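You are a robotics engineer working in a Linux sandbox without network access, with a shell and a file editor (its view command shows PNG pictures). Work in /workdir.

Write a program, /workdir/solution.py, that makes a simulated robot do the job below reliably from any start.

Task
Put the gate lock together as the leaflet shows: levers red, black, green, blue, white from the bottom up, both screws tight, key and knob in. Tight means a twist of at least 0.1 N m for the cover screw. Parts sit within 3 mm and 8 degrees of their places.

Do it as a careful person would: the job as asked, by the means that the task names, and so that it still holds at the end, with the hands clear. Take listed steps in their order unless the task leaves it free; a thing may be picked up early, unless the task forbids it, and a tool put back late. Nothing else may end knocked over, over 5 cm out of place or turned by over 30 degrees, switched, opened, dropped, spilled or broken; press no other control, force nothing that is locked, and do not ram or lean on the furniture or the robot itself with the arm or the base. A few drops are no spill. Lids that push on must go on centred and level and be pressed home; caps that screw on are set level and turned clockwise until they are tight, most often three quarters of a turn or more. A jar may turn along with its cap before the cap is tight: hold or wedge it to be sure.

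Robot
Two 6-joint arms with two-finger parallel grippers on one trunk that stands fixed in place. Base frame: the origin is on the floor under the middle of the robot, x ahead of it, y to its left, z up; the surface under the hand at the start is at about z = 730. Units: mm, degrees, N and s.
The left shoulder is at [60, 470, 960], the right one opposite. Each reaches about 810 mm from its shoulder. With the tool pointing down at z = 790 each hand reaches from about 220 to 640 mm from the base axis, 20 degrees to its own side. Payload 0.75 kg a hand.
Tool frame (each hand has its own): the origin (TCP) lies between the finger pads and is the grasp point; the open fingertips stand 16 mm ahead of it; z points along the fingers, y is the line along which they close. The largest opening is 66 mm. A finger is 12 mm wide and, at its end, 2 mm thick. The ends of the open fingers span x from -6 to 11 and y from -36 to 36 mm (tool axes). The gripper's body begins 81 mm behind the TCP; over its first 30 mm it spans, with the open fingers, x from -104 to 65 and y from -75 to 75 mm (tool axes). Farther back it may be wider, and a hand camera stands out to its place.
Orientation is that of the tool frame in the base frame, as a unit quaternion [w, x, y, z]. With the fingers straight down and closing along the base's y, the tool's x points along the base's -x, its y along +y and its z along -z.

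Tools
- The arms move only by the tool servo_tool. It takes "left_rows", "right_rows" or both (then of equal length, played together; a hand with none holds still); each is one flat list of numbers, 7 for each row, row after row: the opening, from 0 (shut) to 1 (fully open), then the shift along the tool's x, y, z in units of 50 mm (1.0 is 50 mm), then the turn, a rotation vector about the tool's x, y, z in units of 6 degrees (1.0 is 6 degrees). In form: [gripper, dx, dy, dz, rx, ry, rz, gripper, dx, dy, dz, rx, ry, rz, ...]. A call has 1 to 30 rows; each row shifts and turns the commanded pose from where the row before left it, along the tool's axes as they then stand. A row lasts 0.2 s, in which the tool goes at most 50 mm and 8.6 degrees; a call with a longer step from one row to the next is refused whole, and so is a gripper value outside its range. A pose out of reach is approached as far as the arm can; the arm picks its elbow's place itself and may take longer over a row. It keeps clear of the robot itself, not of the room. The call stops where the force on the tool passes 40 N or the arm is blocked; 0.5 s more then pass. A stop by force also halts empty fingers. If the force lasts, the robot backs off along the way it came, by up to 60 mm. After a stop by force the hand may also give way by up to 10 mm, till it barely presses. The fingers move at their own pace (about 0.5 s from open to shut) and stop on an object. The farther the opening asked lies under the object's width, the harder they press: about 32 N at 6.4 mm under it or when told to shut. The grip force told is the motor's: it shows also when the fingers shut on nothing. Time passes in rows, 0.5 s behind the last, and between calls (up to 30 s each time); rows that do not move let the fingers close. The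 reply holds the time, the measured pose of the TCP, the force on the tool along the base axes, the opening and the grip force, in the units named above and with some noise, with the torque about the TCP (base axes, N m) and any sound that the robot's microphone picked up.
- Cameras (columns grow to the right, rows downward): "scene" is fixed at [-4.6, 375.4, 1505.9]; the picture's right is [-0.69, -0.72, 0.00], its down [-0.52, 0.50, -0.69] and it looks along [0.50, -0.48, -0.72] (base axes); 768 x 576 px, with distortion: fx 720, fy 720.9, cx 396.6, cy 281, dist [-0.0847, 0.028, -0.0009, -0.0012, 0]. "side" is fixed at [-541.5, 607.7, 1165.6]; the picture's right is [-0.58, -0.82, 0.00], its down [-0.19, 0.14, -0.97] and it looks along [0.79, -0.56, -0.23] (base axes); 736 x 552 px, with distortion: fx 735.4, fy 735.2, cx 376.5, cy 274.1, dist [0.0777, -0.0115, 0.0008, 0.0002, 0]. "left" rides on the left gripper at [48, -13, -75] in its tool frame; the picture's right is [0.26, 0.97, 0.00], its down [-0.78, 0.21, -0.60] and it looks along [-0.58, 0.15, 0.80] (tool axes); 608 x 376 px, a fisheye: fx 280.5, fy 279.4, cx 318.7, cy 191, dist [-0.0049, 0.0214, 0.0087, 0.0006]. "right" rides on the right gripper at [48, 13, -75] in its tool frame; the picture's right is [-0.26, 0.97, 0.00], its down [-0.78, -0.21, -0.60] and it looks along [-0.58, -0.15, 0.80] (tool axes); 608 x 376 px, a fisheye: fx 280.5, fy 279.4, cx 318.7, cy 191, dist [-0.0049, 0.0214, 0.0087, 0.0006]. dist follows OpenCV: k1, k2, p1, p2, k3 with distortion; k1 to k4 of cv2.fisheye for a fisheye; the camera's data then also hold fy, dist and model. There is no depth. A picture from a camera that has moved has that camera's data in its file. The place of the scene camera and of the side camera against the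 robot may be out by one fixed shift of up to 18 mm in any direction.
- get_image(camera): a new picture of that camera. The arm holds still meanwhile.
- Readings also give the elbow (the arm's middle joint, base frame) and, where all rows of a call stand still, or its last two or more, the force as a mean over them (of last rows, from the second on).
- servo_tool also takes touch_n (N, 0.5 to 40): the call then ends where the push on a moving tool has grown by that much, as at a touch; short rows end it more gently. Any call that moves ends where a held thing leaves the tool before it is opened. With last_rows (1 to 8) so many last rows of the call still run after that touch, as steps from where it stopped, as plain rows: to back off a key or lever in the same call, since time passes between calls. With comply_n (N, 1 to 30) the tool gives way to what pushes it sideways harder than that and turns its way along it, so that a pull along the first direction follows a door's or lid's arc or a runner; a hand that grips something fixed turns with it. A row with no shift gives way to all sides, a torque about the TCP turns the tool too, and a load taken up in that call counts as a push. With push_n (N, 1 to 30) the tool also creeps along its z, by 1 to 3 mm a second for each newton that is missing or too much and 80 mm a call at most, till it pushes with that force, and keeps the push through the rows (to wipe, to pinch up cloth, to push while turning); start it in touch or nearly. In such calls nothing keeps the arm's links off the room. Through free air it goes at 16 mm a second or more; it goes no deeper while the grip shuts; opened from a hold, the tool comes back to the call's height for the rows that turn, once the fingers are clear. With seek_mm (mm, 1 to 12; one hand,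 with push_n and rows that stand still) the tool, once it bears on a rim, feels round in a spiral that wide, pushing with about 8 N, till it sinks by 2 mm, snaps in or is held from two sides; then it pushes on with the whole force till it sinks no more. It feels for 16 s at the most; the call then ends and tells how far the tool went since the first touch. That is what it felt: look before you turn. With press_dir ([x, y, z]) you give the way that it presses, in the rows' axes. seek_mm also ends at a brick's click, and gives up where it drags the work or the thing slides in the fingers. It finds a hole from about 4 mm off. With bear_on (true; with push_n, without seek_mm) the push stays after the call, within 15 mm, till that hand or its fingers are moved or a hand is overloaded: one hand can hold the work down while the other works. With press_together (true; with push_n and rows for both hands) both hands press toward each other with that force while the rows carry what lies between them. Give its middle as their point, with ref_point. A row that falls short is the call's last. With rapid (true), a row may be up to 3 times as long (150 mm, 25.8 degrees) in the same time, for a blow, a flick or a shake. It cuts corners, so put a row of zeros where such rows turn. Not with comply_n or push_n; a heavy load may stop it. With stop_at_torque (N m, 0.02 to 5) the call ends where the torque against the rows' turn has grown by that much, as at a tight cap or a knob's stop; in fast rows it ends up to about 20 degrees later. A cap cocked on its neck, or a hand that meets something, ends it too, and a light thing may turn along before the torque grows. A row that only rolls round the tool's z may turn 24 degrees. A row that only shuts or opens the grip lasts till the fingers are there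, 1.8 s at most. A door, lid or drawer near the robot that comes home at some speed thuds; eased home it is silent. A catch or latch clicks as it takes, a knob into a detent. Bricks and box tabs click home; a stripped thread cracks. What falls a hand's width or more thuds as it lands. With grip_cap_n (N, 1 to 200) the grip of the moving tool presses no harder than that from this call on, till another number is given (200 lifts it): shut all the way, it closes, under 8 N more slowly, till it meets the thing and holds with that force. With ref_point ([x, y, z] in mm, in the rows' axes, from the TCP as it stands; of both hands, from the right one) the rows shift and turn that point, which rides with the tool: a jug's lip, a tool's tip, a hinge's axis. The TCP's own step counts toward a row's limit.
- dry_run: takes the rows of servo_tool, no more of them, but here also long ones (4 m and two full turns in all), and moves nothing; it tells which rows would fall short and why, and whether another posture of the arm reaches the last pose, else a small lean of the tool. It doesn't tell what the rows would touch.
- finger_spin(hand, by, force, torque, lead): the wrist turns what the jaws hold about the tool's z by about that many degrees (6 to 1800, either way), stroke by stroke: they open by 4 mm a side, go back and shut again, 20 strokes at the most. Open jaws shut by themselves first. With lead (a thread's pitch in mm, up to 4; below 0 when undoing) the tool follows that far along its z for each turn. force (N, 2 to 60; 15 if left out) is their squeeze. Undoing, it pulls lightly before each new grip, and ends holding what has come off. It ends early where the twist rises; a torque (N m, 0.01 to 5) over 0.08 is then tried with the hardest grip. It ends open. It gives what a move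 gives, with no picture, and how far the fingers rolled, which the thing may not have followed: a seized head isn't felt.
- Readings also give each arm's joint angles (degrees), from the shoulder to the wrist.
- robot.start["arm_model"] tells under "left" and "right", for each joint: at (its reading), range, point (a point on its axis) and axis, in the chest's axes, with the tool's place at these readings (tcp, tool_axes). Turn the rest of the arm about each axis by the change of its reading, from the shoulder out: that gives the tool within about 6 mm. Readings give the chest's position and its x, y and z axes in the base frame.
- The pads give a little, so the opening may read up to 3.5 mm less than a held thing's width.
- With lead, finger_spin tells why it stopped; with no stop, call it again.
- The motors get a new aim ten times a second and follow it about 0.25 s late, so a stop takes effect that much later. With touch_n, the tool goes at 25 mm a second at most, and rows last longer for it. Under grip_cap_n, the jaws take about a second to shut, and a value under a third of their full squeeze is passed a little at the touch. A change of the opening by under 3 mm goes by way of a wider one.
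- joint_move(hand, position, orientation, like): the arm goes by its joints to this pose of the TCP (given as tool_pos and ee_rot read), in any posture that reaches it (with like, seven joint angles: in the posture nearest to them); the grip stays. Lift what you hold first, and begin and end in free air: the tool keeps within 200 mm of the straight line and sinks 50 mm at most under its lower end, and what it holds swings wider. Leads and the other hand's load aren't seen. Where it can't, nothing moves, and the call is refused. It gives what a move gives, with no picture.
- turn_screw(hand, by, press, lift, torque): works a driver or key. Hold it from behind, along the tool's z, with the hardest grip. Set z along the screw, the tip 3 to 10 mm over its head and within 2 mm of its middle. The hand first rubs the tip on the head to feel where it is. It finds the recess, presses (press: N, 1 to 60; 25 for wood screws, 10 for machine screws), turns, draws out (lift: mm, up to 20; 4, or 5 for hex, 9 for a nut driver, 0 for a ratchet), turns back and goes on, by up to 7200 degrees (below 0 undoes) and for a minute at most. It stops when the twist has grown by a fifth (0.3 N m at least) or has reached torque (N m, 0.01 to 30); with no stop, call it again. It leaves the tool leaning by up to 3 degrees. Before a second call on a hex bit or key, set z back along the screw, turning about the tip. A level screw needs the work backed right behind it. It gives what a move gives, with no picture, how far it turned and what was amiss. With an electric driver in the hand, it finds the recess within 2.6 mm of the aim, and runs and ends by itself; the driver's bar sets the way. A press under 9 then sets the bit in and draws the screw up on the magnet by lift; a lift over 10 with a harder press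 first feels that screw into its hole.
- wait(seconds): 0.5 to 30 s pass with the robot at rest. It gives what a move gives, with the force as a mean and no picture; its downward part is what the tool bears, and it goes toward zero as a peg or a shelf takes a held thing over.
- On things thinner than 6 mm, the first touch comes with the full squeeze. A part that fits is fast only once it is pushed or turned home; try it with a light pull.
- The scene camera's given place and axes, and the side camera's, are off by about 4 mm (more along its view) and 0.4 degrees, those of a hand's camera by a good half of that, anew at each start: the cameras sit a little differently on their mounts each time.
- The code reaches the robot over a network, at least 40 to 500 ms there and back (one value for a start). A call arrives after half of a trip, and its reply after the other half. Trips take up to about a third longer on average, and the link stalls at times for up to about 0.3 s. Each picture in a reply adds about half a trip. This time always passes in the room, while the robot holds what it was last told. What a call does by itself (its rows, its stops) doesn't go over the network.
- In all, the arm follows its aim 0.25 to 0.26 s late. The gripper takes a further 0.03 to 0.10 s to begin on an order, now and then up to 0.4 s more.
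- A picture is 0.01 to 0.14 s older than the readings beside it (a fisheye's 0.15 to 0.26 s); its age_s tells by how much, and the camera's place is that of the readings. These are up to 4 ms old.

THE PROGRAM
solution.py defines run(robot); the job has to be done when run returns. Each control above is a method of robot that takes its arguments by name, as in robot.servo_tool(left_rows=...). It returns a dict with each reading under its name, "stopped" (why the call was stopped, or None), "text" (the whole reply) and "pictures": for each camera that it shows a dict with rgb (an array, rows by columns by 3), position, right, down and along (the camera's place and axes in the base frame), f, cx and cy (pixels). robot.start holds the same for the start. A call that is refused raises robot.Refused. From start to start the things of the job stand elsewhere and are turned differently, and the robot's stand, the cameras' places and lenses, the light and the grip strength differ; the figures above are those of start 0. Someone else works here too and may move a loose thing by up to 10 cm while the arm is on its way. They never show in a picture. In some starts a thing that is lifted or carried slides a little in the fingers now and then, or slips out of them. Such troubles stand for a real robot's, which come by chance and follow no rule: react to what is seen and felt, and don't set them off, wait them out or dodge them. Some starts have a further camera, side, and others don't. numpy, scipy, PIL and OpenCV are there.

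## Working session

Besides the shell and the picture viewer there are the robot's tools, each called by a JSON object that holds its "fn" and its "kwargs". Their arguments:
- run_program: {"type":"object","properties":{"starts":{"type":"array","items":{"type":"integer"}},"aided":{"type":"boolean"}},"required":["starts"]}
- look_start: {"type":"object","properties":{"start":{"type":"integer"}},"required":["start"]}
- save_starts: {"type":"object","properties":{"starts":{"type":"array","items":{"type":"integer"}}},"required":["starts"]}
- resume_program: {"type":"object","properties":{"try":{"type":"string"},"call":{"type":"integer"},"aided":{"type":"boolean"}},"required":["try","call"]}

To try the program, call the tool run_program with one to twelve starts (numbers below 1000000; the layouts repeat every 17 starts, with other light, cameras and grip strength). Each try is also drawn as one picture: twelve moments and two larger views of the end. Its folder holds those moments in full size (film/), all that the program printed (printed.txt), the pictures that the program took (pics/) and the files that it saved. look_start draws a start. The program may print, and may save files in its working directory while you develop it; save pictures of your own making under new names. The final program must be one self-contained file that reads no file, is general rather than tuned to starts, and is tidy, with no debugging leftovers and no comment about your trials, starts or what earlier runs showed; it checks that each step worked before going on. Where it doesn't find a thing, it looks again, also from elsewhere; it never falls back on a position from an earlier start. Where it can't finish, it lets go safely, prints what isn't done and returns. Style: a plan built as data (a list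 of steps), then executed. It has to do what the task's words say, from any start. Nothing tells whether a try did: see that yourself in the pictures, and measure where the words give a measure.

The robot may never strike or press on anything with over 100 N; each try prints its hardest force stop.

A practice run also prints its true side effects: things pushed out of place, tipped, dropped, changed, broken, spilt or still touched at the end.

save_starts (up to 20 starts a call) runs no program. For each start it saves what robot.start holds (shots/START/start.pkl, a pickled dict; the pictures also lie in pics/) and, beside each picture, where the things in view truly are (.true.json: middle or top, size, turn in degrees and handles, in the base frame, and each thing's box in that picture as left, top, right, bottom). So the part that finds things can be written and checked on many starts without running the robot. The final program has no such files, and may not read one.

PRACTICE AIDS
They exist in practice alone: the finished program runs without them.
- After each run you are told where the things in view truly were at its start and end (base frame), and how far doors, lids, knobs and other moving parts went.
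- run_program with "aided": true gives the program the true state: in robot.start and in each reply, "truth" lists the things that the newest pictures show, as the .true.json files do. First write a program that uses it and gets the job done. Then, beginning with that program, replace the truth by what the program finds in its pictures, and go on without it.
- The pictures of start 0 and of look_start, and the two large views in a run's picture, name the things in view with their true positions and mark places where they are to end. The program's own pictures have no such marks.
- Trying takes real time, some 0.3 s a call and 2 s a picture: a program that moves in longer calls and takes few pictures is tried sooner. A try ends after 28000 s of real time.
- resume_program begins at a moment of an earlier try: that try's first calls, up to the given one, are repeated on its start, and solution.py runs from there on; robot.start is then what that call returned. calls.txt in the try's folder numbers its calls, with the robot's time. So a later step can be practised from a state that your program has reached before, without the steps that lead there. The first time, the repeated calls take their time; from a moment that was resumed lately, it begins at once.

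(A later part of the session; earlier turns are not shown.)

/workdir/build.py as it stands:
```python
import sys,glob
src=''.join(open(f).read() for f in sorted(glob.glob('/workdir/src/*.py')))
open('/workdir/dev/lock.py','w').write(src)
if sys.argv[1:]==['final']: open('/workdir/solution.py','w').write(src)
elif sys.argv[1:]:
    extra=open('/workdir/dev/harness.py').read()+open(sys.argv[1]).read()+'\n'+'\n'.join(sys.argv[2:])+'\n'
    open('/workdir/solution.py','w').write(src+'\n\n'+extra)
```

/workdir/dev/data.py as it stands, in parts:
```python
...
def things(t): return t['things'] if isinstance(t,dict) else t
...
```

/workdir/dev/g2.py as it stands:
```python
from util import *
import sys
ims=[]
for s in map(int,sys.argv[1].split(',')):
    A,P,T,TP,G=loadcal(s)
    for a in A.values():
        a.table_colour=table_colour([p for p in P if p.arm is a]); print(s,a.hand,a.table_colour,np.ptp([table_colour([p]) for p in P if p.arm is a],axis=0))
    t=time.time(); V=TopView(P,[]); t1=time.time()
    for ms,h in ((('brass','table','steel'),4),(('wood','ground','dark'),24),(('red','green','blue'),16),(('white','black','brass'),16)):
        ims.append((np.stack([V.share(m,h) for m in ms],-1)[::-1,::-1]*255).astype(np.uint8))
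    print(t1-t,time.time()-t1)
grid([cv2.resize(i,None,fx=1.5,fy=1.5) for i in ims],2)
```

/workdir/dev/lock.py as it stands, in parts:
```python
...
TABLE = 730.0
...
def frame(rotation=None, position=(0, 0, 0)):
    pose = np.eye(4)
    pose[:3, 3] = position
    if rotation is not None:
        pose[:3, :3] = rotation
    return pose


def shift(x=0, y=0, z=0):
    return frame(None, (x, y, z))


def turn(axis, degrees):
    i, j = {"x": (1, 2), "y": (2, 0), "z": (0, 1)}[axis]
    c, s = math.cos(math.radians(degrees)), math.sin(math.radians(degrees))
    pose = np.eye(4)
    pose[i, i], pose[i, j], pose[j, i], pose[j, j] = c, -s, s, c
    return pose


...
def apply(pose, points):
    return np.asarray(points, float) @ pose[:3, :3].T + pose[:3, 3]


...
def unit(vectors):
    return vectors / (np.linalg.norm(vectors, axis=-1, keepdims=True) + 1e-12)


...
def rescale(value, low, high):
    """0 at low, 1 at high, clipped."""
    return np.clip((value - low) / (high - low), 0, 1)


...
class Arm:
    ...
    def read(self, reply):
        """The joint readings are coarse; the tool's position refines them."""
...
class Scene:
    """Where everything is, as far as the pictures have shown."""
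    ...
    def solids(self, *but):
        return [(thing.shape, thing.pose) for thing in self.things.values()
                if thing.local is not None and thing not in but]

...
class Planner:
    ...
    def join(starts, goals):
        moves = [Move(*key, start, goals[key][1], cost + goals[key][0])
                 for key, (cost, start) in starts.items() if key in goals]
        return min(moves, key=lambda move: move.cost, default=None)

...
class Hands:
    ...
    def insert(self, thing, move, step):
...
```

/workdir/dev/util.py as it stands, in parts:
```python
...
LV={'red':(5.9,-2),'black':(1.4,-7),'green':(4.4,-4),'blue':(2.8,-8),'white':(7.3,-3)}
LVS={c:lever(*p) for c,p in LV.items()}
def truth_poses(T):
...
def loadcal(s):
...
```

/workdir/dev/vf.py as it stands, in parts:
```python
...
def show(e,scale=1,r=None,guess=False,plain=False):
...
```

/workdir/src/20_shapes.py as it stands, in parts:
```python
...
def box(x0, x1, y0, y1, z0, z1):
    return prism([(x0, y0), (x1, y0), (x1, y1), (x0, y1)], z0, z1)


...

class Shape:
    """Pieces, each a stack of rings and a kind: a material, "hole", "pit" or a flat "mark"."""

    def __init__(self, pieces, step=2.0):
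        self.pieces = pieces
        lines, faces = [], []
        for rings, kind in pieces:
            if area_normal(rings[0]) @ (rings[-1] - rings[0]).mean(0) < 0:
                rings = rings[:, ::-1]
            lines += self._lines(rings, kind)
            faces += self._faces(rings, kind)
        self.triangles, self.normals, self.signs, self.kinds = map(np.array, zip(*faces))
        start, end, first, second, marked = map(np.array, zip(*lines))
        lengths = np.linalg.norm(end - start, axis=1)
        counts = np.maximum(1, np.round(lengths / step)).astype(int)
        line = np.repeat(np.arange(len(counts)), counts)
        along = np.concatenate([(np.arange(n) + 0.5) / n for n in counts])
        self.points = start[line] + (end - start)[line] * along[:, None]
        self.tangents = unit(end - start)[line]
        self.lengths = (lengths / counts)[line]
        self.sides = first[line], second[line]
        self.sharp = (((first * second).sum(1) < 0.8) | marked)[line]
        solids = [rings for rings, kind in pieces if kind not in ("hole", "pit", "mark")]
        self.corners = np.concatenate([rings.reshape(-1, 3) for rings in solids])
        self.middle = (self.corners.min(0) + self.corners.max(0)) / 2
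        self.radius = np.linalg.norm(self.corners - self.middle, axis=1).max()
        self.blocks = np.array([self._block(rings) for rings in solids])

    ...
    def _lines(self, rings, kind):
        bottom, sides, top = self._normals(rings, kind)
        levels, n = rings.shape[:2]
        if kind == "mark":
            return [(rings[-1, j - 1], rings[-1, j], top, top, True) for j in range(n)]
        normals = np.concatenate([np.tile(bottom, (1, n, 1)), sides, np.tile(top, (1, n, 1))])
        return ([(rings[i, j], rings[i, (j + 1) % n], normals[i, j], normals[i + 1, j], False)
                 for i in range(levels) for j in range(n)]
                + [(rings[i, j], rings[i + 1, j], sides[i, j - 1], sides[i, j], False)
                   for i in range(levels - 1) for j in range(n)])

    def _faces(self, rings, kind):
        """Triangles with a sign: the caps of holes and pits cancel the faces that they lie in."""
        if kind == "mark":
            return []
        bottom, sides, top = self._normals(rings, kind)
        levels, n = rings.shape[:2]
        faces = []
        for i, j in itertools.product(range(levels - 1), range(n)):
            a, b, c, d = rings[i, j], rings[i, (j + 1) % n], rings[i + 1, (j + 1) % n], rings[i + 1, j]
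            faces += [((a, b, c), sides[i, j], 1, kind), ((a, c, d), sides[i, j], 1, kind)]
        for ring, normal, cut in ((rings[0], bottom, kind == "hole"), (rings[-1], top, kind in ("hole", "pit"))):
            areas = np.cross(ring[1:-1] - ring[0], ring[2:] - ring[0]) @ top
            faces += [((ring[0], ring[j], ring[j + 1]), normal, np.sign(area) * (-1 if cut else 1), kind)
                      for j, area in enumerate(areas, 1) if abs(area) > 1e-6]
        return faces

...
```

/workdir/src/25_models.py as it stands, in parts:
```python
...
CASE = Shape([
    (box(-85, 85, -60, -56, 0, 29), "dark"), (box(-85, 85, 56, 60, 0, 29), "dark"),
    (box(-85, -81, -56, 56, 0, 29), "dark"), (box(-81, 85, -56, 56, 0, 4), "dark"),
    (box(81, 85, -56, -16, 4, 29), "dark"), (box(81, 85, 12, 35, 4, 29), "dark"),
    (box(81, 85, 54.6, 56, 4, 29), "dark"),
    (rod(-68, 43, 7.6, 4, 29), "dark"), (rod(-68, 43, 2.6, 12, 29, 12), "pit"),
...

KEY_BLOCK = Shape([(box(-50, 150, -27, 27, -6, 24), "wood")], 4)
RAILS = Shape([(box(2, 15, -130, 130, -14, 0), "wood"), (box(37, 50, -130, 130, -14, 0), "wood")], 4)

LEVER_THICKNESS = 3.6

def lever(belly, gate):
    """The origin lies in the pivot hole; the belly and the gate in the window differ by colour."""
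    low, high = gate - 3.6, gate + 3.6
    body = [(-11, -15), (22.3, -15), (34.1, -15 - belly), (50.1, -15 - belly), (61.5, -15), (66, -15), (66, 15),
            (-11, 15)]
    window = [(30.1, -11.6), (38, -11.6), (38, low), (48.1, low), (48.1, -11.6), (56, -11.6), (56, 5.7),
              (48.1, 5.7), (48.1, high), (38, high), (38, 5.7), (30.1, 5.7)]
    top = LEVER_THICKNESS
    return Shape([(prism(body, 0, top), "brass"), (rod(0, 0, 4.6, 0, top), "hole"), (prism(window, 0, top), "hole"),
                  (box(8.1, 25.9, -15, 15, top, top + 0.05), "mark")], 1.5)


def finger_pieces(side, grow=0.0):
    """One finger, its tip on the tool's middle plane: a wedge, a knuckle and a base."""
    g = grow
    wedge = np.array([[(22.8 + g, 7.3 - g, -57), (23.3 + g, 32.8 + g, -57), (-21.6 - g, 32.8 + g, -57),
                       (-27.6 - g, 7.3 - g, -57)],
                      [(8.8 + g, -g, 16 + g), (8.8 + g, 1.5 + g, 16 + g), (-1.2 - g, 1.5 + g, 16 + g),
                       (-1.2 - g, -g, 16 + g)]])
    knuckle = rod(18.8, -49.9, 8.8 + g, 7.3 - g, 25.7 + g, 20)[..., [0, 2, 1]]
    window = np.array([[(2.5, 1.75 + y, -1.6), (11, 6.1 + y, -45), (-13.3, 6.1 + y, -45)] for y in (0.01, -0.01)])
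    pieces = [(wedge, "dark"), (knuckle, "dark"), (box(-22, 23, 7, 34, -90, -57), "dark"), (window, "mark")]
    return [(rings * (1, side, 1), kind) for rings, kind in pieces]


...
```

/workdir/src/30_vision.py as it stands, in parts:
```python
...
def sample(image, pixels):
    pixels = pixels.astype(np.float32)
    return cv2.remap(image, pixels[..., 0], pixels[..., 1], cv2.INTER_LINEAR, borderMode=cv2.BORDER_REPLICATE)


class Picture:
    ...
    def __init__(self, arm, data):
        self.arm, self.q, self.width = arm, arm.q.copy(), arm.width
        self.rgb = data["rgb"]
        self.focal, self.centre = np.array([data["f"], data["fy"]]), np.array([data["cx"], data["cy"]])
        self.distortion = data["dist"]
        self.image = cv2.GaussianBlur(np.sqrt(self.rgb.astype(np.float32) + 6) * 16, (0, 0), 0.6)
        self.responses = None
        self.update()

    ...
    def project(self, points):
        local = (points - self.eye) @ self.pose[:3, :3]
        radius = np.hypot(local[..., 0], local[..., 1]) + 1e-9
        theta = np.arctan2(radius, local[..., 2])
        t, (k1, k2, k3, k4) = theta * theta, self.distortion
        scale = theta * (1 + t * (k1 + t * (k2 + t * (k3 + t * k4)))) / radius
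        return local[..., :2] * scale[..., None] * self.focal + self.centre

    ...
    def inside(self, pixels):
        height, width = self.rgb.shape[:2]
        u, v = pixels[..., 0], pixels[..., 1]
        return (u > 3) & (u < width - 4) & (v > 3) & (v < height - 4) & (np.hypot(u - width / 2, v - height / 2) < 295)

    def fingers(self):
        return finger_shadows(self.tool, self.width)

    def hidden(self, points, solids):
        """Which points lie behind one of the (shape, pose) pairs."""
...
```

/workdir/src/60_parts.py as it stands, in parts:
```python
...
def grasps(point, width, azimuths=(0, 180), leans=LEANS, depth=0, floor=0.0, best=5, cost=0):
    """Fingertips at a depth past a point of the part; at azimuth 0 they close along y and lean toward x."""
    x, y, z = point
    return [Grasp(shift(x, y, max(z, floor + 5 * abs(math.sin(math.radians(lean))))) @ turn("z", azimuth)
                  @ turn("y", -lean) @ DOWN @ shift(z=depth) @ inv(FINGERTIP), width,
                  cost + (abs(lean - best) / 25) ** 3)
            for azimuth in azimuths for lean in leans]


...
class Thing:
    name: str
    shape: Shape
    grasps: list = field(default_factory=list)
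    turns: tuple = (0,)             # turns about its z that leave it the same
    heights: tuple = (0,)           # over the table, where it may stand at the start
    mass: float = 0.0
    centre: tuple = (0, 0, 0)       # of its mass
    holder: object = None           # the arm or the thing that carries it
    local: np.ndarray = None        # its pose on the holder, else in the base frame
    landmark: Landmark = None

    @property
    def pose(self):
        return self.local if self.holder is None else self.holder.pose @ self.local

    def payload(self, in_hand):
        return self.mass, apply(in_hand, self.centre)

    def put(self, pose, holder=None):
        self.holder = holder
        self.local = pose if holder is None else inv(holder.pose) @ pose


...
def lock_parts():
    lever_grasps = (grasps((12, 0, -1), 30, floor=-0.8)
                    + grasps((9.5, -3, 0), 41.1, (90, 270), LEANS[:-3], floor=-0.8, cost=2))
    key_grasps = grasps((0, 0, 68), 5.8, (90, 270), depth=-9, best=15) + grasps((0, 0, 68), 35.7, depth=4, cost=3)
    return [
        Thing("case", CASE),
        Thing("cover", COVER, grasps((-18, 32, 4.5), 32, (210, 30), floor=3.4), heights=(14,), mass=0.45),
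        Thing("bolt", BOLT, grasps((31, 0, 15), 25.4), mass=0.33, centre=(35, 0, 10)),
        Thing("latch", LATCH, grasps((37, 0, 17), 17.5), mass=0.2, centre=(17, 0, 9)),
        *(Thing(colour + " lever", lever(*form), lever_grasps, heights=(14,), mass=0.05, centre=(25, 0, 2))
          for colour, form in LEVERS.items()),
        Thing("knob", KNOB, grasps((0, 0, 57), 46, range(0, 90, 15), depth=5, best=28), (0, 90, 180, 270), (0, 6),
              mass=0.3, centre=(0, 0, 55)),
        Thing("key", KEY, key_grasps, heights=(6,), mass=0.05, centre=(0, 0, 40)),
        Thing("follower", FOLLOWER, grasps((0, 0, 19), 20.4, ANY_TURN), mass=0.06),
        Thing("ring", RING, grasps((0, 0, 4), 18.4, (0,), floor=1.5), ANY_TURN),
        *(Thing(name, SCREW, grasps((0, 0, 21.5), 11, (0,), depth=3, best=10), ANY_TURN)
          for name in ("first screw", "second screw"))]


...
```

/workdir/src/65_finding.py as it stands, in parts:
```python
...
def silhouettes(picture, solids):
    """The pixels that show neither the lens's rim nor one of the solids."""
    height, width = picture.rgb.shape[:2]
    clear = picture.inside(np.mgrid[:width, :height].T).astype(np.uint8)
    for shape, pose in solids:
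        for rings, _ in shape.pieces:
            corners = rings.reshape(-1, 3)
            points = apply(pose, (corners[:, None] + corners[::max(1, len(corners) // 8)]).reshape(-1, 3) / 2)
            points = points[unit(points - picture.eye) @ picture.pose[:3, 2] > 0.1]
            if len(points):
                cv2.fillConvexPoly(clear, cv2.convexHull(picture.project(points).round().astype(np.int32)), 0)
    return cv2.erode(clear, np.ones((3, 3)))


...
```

View /workdir/m1.png

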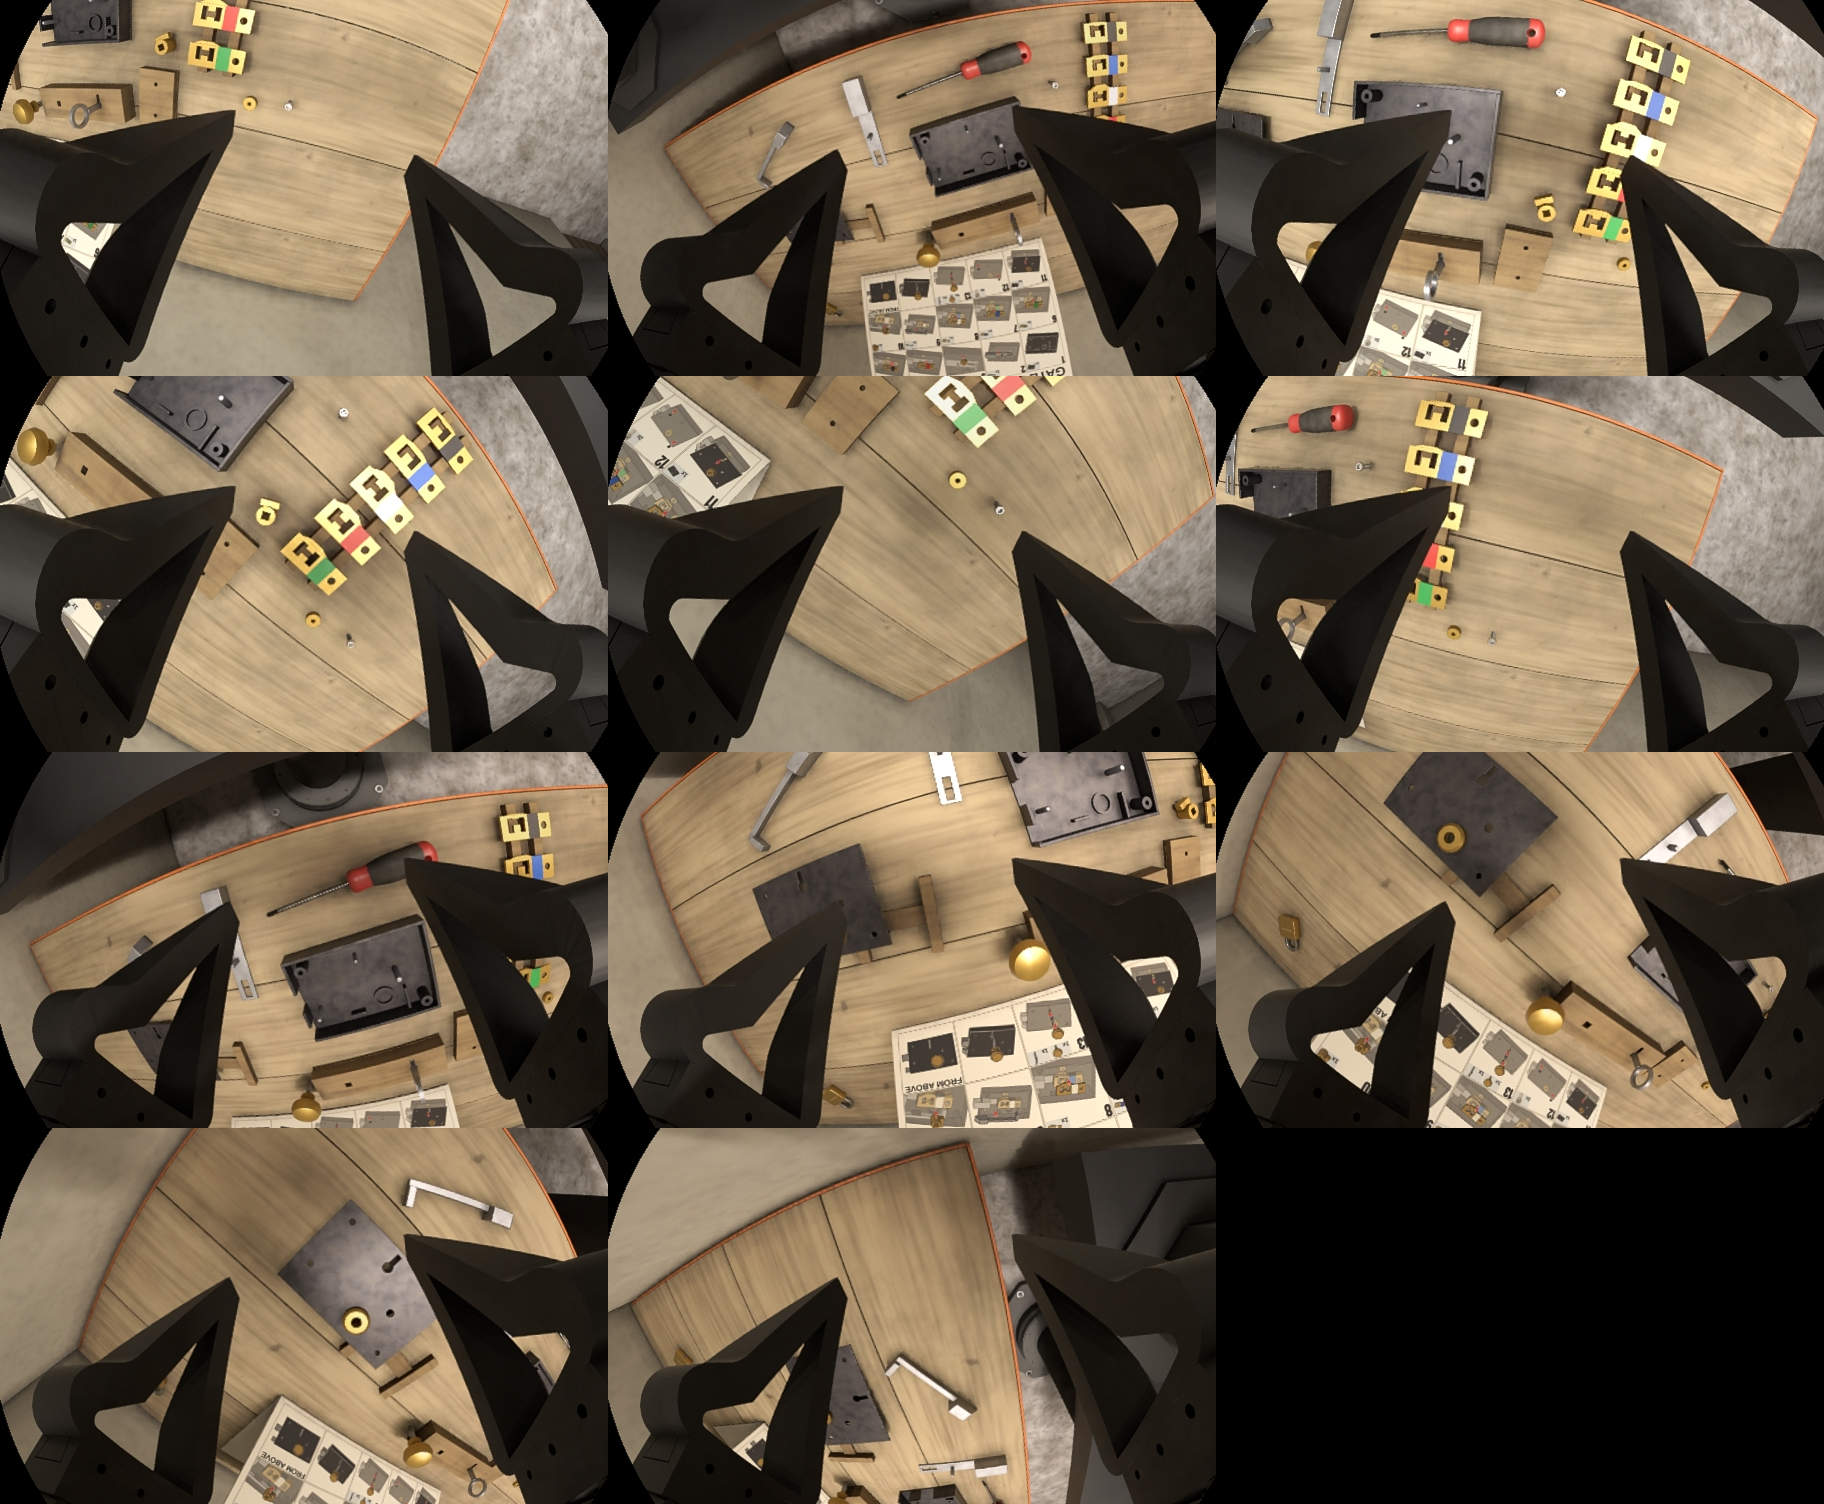

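```bash
cd /workdir; export OMP_NUM_THREADS=1; sed -i 's/np.mgrid\[:width, :height\].T).astype(np.uint8)/np.mgrid[:width, :height].T).astype(np.uint8, order="C")/' src/65_finding.py; python3 build.py; cd dev; rm ../m1.png; python3 g2.py 4,12
```

```text
4 left [ 5.06  0.14 -0.25] [0.15 0.01 0.02]
4 right [ 4.98  0.17 -0.28] [0.18 0.   0.01]
0.6371960639953613 0.33103084564208984
12 left [ 5.08  0.2  -0.26] [0.12 0.01 0.01]
12 right [ 5.15  0.15 -0.24] [0.22 0.   0.01]
0.6035494804382324 0.35748982429504395
```

View /workdir/m1.png

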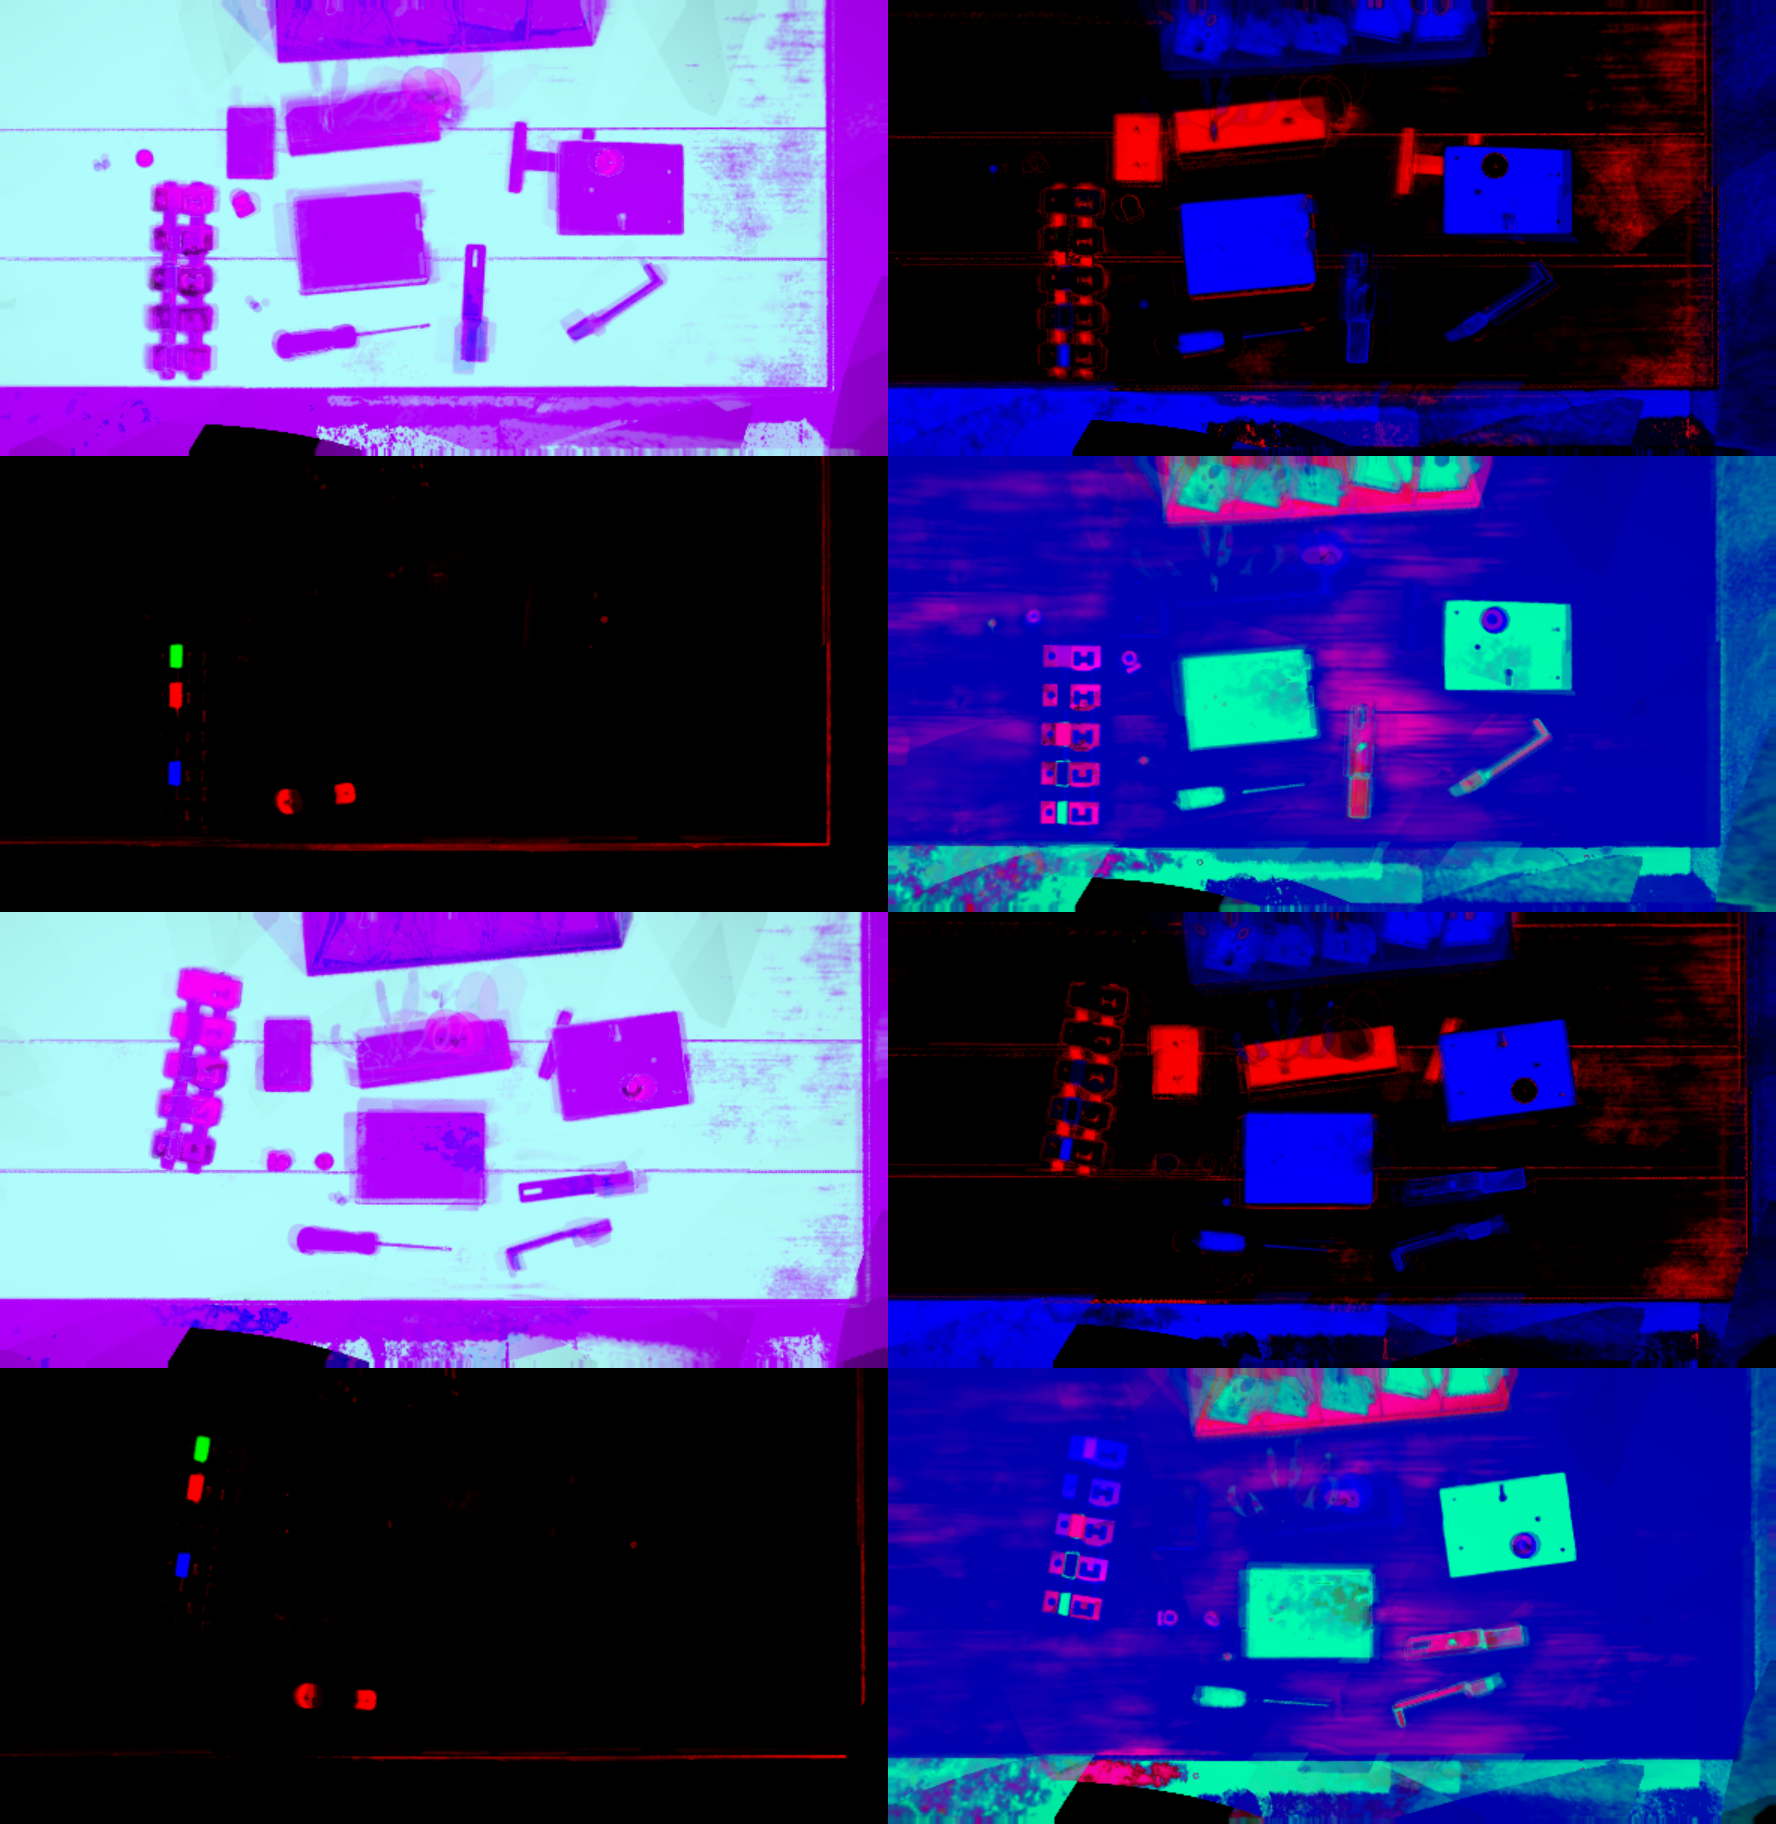

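```bash
cd /workdir; export OMP_NUM_THREADS=1; python3 - <<'E'
import re
def sub(f,a,b,n=1):
    s=open(f).read(); assert a in s,(f,a); open(f,'w').write(s.replace(a,b) if n==0 else s.replace(a,b,n))
f='src/20_shapes.py'
sub(f,'''class Shape:
    """Pieces, each a stack of rings and a kind: a material, "hole", "pit" or a flat "mark"."""''','''MARKS = ("line", "red", "black", "green", "blue", "white")


class Shape:
    """Pieces, each a stack of rings and a kind: a material, "hole", "pit" or one of the flat MARKS."""''')
sub(f,'if kind == "mark":','if kind in MARKS:',0)
sub(f,'("hole", "pit", "mark")','("hole", "pit", *MARKS)')
sub(f,'''        self.triangles, self.normals, self.signs, self.kinds = map(np.array, zip(*faces))''','''        self.triangles, self.normals, self.signs = map(np.array, zip(*faces))''')
sub(f,'''[((a, b, c), sides[i, j], 1, kind), ((a, c, d), sides[i, j], 1, kind)]''','''[((a, b, c), sides[i, j], 1), ((a, c, d), sides[i, j], 1)]''')
sub(f,'''(-1 if cut else 1), kind)''','''(-1 if cut else 1))''')
f='src/25_models.py'
sub(f,'def lever(belly, gate):','def lever(colour, belly, gate):')
sub(f,'top + 0.05), "mark")','top + 0.05), colour)')
sub(f,'(window, "mark")','(window, "line")')
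sub(f,'''KEY_BLOCK = Shape([(box(-50, 150, -27, 27, -6, 24), "wood")], 4)
RAILS = Shape([(box(2, 15, -130, 130, -14, 0), "wood"), (box(37, 50, -130, 130, -14, 0), "wood")], 4)
''','''KEY_BLOCK = Shape([(box(-50, 150, -27, 27, 0, 30), "wood"), (box(95.3, 104.7, -4.7, 4.7, 6, 30), "pit")], 3)
''')
sub('src/60_parts.py','lever(*form)','lever(colour, *form)')
sub('dev/util.py','lever(*p)','lever(c,*p)')
sub('src/30_vision.py','''        self.responses = None
''','''        self.responses = self.materials = None
''')
E
cat > dev/ed.py <<'E'
def sub(f,a,b,n=1):
    f='/workdir/'+f; s=open(f).read(); assert a in s,(f,a); open(f,'w').write(s.replace(a,b) if n==0 else s.replace(a,b,n))
def between(f,a,b,new):
    f='/workdir/'+f; s=open(f).read(); i=s.index(a); j=s.index(b,i) if b else len(s); open(f,'w').write(s[:i]+new+s[j:])
E
cat > src/65_finding.py <<'E'


# ---------------------------------------------------------------- finding things by their colours

CELL = 2
MAP_CORNER, MAP_SIZE = np.array([160, -720]), np.array([304, 592])


def colours(picture):
    """Logarithms of the brightness, and of red and blue against green."""
    red, green, blue = cv2.split(np.log(cv2.GaussianBlur(picture.rgb.astype(np.float32), (0, 0), 0.6) + 4))
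    return cv2.merge([green, red - green, blue - green])


def table_colour(pictures):
    """The commonest colour in the middle of the table."""
    points = np.array(list(itertools.product(range(260, 640, 10), range(-520, 330, 10), [TABLE])))
    found = []
    for picture in pictures:
        pixels = picture.project(points)
        pixels = pixels[picture.inside(pixels) & ~picture.hidden(points, picture.fingers())].astype(int)
        found.append(colours(picture)[pixels[:, 1], pixels[:, 0]])
    return np.median(np.concatenate(found), 0)


def materials(picture):
    """How much each pixel looks like each material, from 0 to 255."""
    light, red, blue = cv2.split(colours(picture) - picture.arm.table_colour)
    grey = rescale(blue, 0.06, 0.13) * rescale(blue, 0.5, 0.38) * rescale(red, -0.4, -0.3) * rescale(red, 0.3, 0.15)
    glare = rescale(picture.rgb.min(2).astype(np.float32), 190, 230)
    maps = {
        "anything": np.ones_like(light),
        "table": rescale(np.hypot(red, blue), 0.09, 0.05),
        "wood": rescale(np.hypot(red - 0.08, blue + 0.09), 0.09, 0.05),
        "ground": rescale(np.hypot(red - 0.03, (blue + 0.03) / 1.2), 0.14, 0.09) * (1 - glare),
        "dark": grey * rescale(light, 0.5, 0.1),
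        "steel": np.maximum(grey * rescale(light, -1.3, -0.8), glare),
        "brass": np.maximum(rescale(blue, -0.15, -0.27) * rescale(red, 0.4, 0.3), 0.7 * glare),
        "red": rescale(red, 0.2, 0.35),
        "green": rescale(red, -0.28, -0.42) * rescale(blue, 0.2, 0.05),
        "blue": rescale(blue, 0.33, 0.45),
        "white": np.maximum(grey, glare) * rescale(light, 0.1, 0.3),
        "black": grey * rescale(light, 0.2, 0)}
    return {name: (255 * value).astype(np.uint8) for name, value in maps.items()}


def clear_pixels(picture, solids):
    """The pixels that show neither the lens's rim nor one of the solids."""
    height, width = picture.rgb.shape[:2]
    clear = picture.inside(np.mgrid[:width, :height].T).astype(np.uint8, order="C")
    for shape, pose in solids:
        for rings, _ in shape.pieces:
            corners = rings.reshape(-1, 3)
            points = apply(pose, (corners[:, None] + corners[::len(corners) // 8 + 1]).reshape(-1, 3) / 2)
            points = np.r_[points, apply(pose, corners)]
            points = points[unit(points - picture.eye) @ picture.pose[:3, 2] > 0.1]
            if len(points):
                cv2.fillConvexPoly(clear, cv2.convexHull(picture.project(points).round().astype(np.int32)), 0)
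    return cv2.erode(clear, np.ones((5, 5)))


def probes(shape, rest):
    """For each material, points on top of a resting shape; and points around it, where the ground should show."""
    half, middle = int(shape.radius) + 12, apply(rest, shape.middle) * (1, 1, 0)
    pieces = sorted(((apply(rest, rings.reshape(-1, 3)) - middle, kind) for rings, kind in shape.pieces),
                    key=lambda piece: piece[0][:, 2].max())
    top = np.zeros((2 * half, 2 * half), np.uint8)
    for number, (points, _) in enumerate(pieces, 1):
        cv2.fillConvexPoly(top, cv2.convexHull((points[:, 1::-1] + half).round().astype(np.int32)), number)
    heights = np.array([0] + [points[:, 2].max() - 0.15 * np.ptp(points[:, 2]) for points, _ in pieces])[top]
    kinds = np.array(["ground"] + [kind for _, kind in pieces])[top]
    heights[top == 0] = np.median(heights[top > 0])
    near = cv2.distanceTransform((top == 0).astype(np.uint8), cv2.DIST_L2, 3) < 8
    random, groups = np.random.default_rng(0), {}
    for kind in sorted(set(kinds.flat) - {"hole", "pit"}):
        margin = 7 if kind == "ground" else 3
        cells = np.argwhere(cv2.erode((kinds == kind).astype(np.uint8), np.ones((margin, margin))) * near)
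        cells = random.permutation(cells)[:36]
        if len(cells):
            groups[kind] = np.c_[cells - half, heights[tuple(cells.T)]]
    return groups, middle


class TopView:
    """Pictures laid together as seen from above, on planes at any height; the solids are left out."""

    def __init__(self, pictures, solids):
        self.views, self.sums = [], {}
        for picture in pictures:
            picture.materials = picture.materials or materials(picture)
            self.views.append((picture, clear_pixels(picture, solids + picture.fingers())))

    def sum(self, material, height):
        if (material, height) not in self.sums:
            cells = np.mgrid[:MAP_SIZE[0]:8, :MAP_SIZE[1]:8].transpose(1, 2, 0) + 3.5
            points = np.insert(MAP_CORNER + CELL * cells, 2, TABLE + height, axis=2)
            total, size = 0, tuple(MAP_SIZE[::-1])
            for picture, clear in self.views:
                steepness = np.maximum(-unit(points - picture.eye)[..., 2], 0).astype(np.float32)
                total = total + (sample(picture.materials[material] * clear, cv2.resize(picture.project(points), size))
                                 * cv2.resize(steepness**4 / 255, size))
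            self.sums[material, height] = total
        return self.sums[material, height]

    def share(self, material, height, unseen=0.0):
        return (self.sum(material, height) + 0.03 * unseen) / (self.sum("anything", height) + 0.03)

    def match(self, shape, rest, yaws):
        """For each yaw, a map of how well the colours agree with the shape's middle lying in each cell."""
        groups, middle = probes(shape, rest)
        pad, (rows, columns) = int(shape.radius + 12) // CELL + 1, MAP_SIZE
        layer = functools.cache(lambda kind, height: np.pad(self.share(kind, height, 0.3), pad))
        for yaw in yaws:
            agreement = 1
            for kind, points in groups.items():
                total = np.zeros(MAP_SIZE, np.float32)
                for i, j, height in np.round(apply(turn("z", yaw), points) / (CELL, CELL, 4)).astype(int):
                    total += layer(kind, 4 * height)[pad + i:pad + i + rows, pad + j:pad + j + columns]
                agreement = agreement * total / len(points)
            yield turn("z", yaw) @ shift(*-middle) @ rest, agreement ** (1 / len(groups))

    def proposals(self, thing):
        """Poses where the colours agree with a thing, each with its agreement, the best first."""
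        found, step = [], yaw_step(thing.shape)
        for rest in thing.rests:
            span = 360 / len(thing.turns) if rest[2, 2] > 0.9 else 360
            for pose, agreement in self.match(thing.shape, rest, np.arange(0, span, step)):
                peaks = np.argwhere((agreement > 0.35) & (agreement == cv2.dilate(agreement, np.ones((9, 9)))))
                found += [(agreement[i, j], shift(*MAP_CORNER + (CELL * i, CELL * j), TABLE) @ pose) for i, j in peaks]
        return sorted(found, key=lambda proposal: -proposal[0])


def yaw_step(shape):
    return np.clip(600 / shape.radius, 5, 15)
E
python3 - <<'E'
import sys; sys.path.insert(0,'dev')
from ed import *
f='src/60_parts.py'
sub(f,'''    heights: tuple = (0,)           # over the table, where it may stand at the start
''','''    rests: tuple = (frame(),)       # how it may stand on the table or on its stand
''')
sub(f,'heights=(14,), mass=0.45','rests=raised_rests, mass=0.45')
sub(f,'heights=(14,), mass=0.05','rests=raised_rests, mass=0.05')
sub(f,'(0, 90, 180, 270), (0, 6),','(0, 90, 180, 270),')
sub(f,'heights=(6,)','rests=(shift(z=6),)')
sub(f,'''    return [
        Thing("case", CASE),''','''    raised_rests = shift(z=14), frame()
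    return [
        Thing("case", CASE),
        Thing("key block", KEY_BLOCK),''')
E
python3 build.py; cd dev; cat > g3.py <<'E'
from util import *
import sys
NM={'screw1':'first screw','screw2':'second screw',**{c:c+' lever' for c in LV}}
for s in map(int,sys.argv[1].split(',')):
    A,P,T,TP,G=loadcal(s); TP={NM.get(n,n):p for n,(sh,p) in TP.items()}; TP['key block']=TP['key']@shift(z=-6)
    for a in A.values(): a.table_colour=table_colour([p for p in P if p.arm is a])
    sc=Scene(list(A.values())); out=[]; t=time.time()
    for n in ['case',*[c+' lever' for c in LV],'cover','bolt','latch','key block','knob','key','follower','ring','first screw','second screw']:
        th=sc.things[n]; V=TopView(P,sc.solids()); pr=V.proposals(th)
        if n not in TP: out.append(n+' notruth'); continue
        tg=[TP[k] for k in TP if k==n or 'screw' in n and 'screw' in k]
        d=lambda p:min(np.linalg.norm(apply(p,th.shape.middle)[:2]-apply(q,th.shape.middle)[:2]) for q in tg)
        good=[a for a,p in pr if d(p)<10]; bad=[a for a,p in pr if d(p)>25]
        out.append(f'{n[:5]} {max(good,default=0)*100:.0f}/{max(bad,default=0)*100:.0f}')
        th.put(TP[n])
    print(s,' '.join(out),round(time.time()-t),flush=True)
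E
python3 g3.py 0,2,4,6,8,10,12,14,16 > o1 & python3 g3.py 1,3,5,7,9,11,13,15; wait; cat o1
```

```text
1 case 85/94 red l 84/55 black 79/60 green 94/57 blue  69/44 white 59/44 cover 97/81 bolt 92/88 latch 90/70 key b 86/86 knob 73/80 key 72/72 follo 91/65 ring 84/60 first 91/60 secon 91/60 9
3 case 87/91 red l 88/54 black 70/63 green 94/61 blue  71/44 white 75/46 cover 93/84 bolt 88/81 latch 87/70 key b 92/91 knob 87/71 key 78/79 follo 83/70 ring 93/53 first 89/69 secon 76/69 9
5 case 84/92 red l 77/52 black 62/53 green 89/56 blue  63/46 white 59/46 cover 83/70 bolt 92/85 latch 89/72 key b 89/88 knob 90/81 key 85/72 follo 78/60 ring 61/58 first 95/68 secon 89/68 8
7 case 88/91 red l 90/62 black 70/54 green 96/61 blue  75/46 white 94/59 cover 92/77 bolt 95/90 latch 95/71 key b 81/85 knob 90/50 key 54/74 follo 72/60 ring 78/52 first 90/74 secon 90/74 9
9 case 86/91 red l 84/61 black 69/58 green 95/59 blue  66/44 white 80/56 cover 97/81 bolt 94/90 latch 89/73 key b 90/89 knob 79/53 key 77/87 follo 88/62 ring 84/53 first 90/61 secon 66/61 9
11 case 87/92 red l 77/54 black 66/57 green 84/59 blue  72/46 white 68/48 cover 89/77 bolt 92/85 latch 95/73 key b 90/87 knob 89/66 key 87/73 follo 76/63 ring 55/72 first 89/60 secon 78/60 10
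13 case 88/93 red l 85/55 black 62/61 green 87/54 blue  69/46 white 78/54 cover 95/81 bolt 94/88 latch 93/71 key b 80/85 knob 78/56 key 79/87 follo 80/63 ring 85/53 first 90/65 secon 75/65 9
15 case 89/91 red l 88/57 black 72/61 green 88/60 blue  72/47 white 79/55 cover 96/80 bolt 93/85 latch 90/69 key b 85/87 knob 95/57 key 68/74 follo 83/82 ring 94/50 first 82/63 secon 76/63 9
0 case 85/93 red l 89/63 black 74/60 green 97/72 blue  76/45 white 83/58 cover 96/81 bolt 91/87 latch 89/72 key b 85/86 knob 84/50 key 74/77 follo 72/68 ring 94/53 first 93/73 secon 92/73 9
2 case 86/90 red l 69/54 black 72/57 green 95/61 blue  58/44 white 77/56 cover 90/73 bolt 94/88 latch 94/71 key b 92/91 knob 87/51 key 83/70 follo 86/56 ring 72/55 first 85/65 secon 56/65 9
4 case 88/96 red l 71/50 black 62/56 green 89/44 blue  64/47 white 66/51 cover 88/76 bolt 91/85 latch 88/69 key b 82/86 knob 81/69 key 70/79 follo 84/72 ring 92/52 first 93/66 secon 87/66 8
6 case 88/91 red l 87/61 black 71/58 green 90/55 blue  74/44 white 82/55 cover 92/81 bolt 95/88 latch 88/71 key b 89/86 knob 96/54 key 68/71 follo 93/74 ring 92/52 first 95/62 secon 95/62 9
8 case 84/91 red l 85/50 black 65/61 green 83/55 blue  65/44 white 74/55 cover 96/82 bolt 92/87 latch 95/70 key b 90/88 knob 78/47 key 70/68 follo 75/69 ring 91/53 first 77/62 secon 77/62 8
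10 case 86/93 red l 88/61 black 71/61 green 98/60 blue  80/47 white 86/55 cover 96/83 bolt 91/86 latch 91/72 key b 86/85 knob 90/67 key 82/86 follo 81/68 ring 96/64 first 91/62 secon 68/62 10
12 case 88/91 red l 91/62 black 61/54 green 93/74 blue  85/48 white 85/56 cover 87/74 bolt 92/84 latch 90/71 key b 74/78 knob 74/54 key 84/72 follo 87/62 ring 75/53 first 91/62 secon 61/62 10
14 case 89/93 red l 91/56 black 57/61 green 89/59 blue  73/45 white 85/57 cover 96/82 bolt 95/87 latch 95/71 key b 87/84 knob 85/57 key 85/78 follo 90/53 ring 58/53 first 93/60 secon 93/60 10
16 case 86/93 red l 94/65 black 67/59 green 95/59 blue  79/47 white 85/45 cover 94/81 bolt 94/87 latch 91/72 key b 88/88 knob 87/54 key 80/72 follo 93/61 ring 79/53 first 90/63 secon 90/63 10
```

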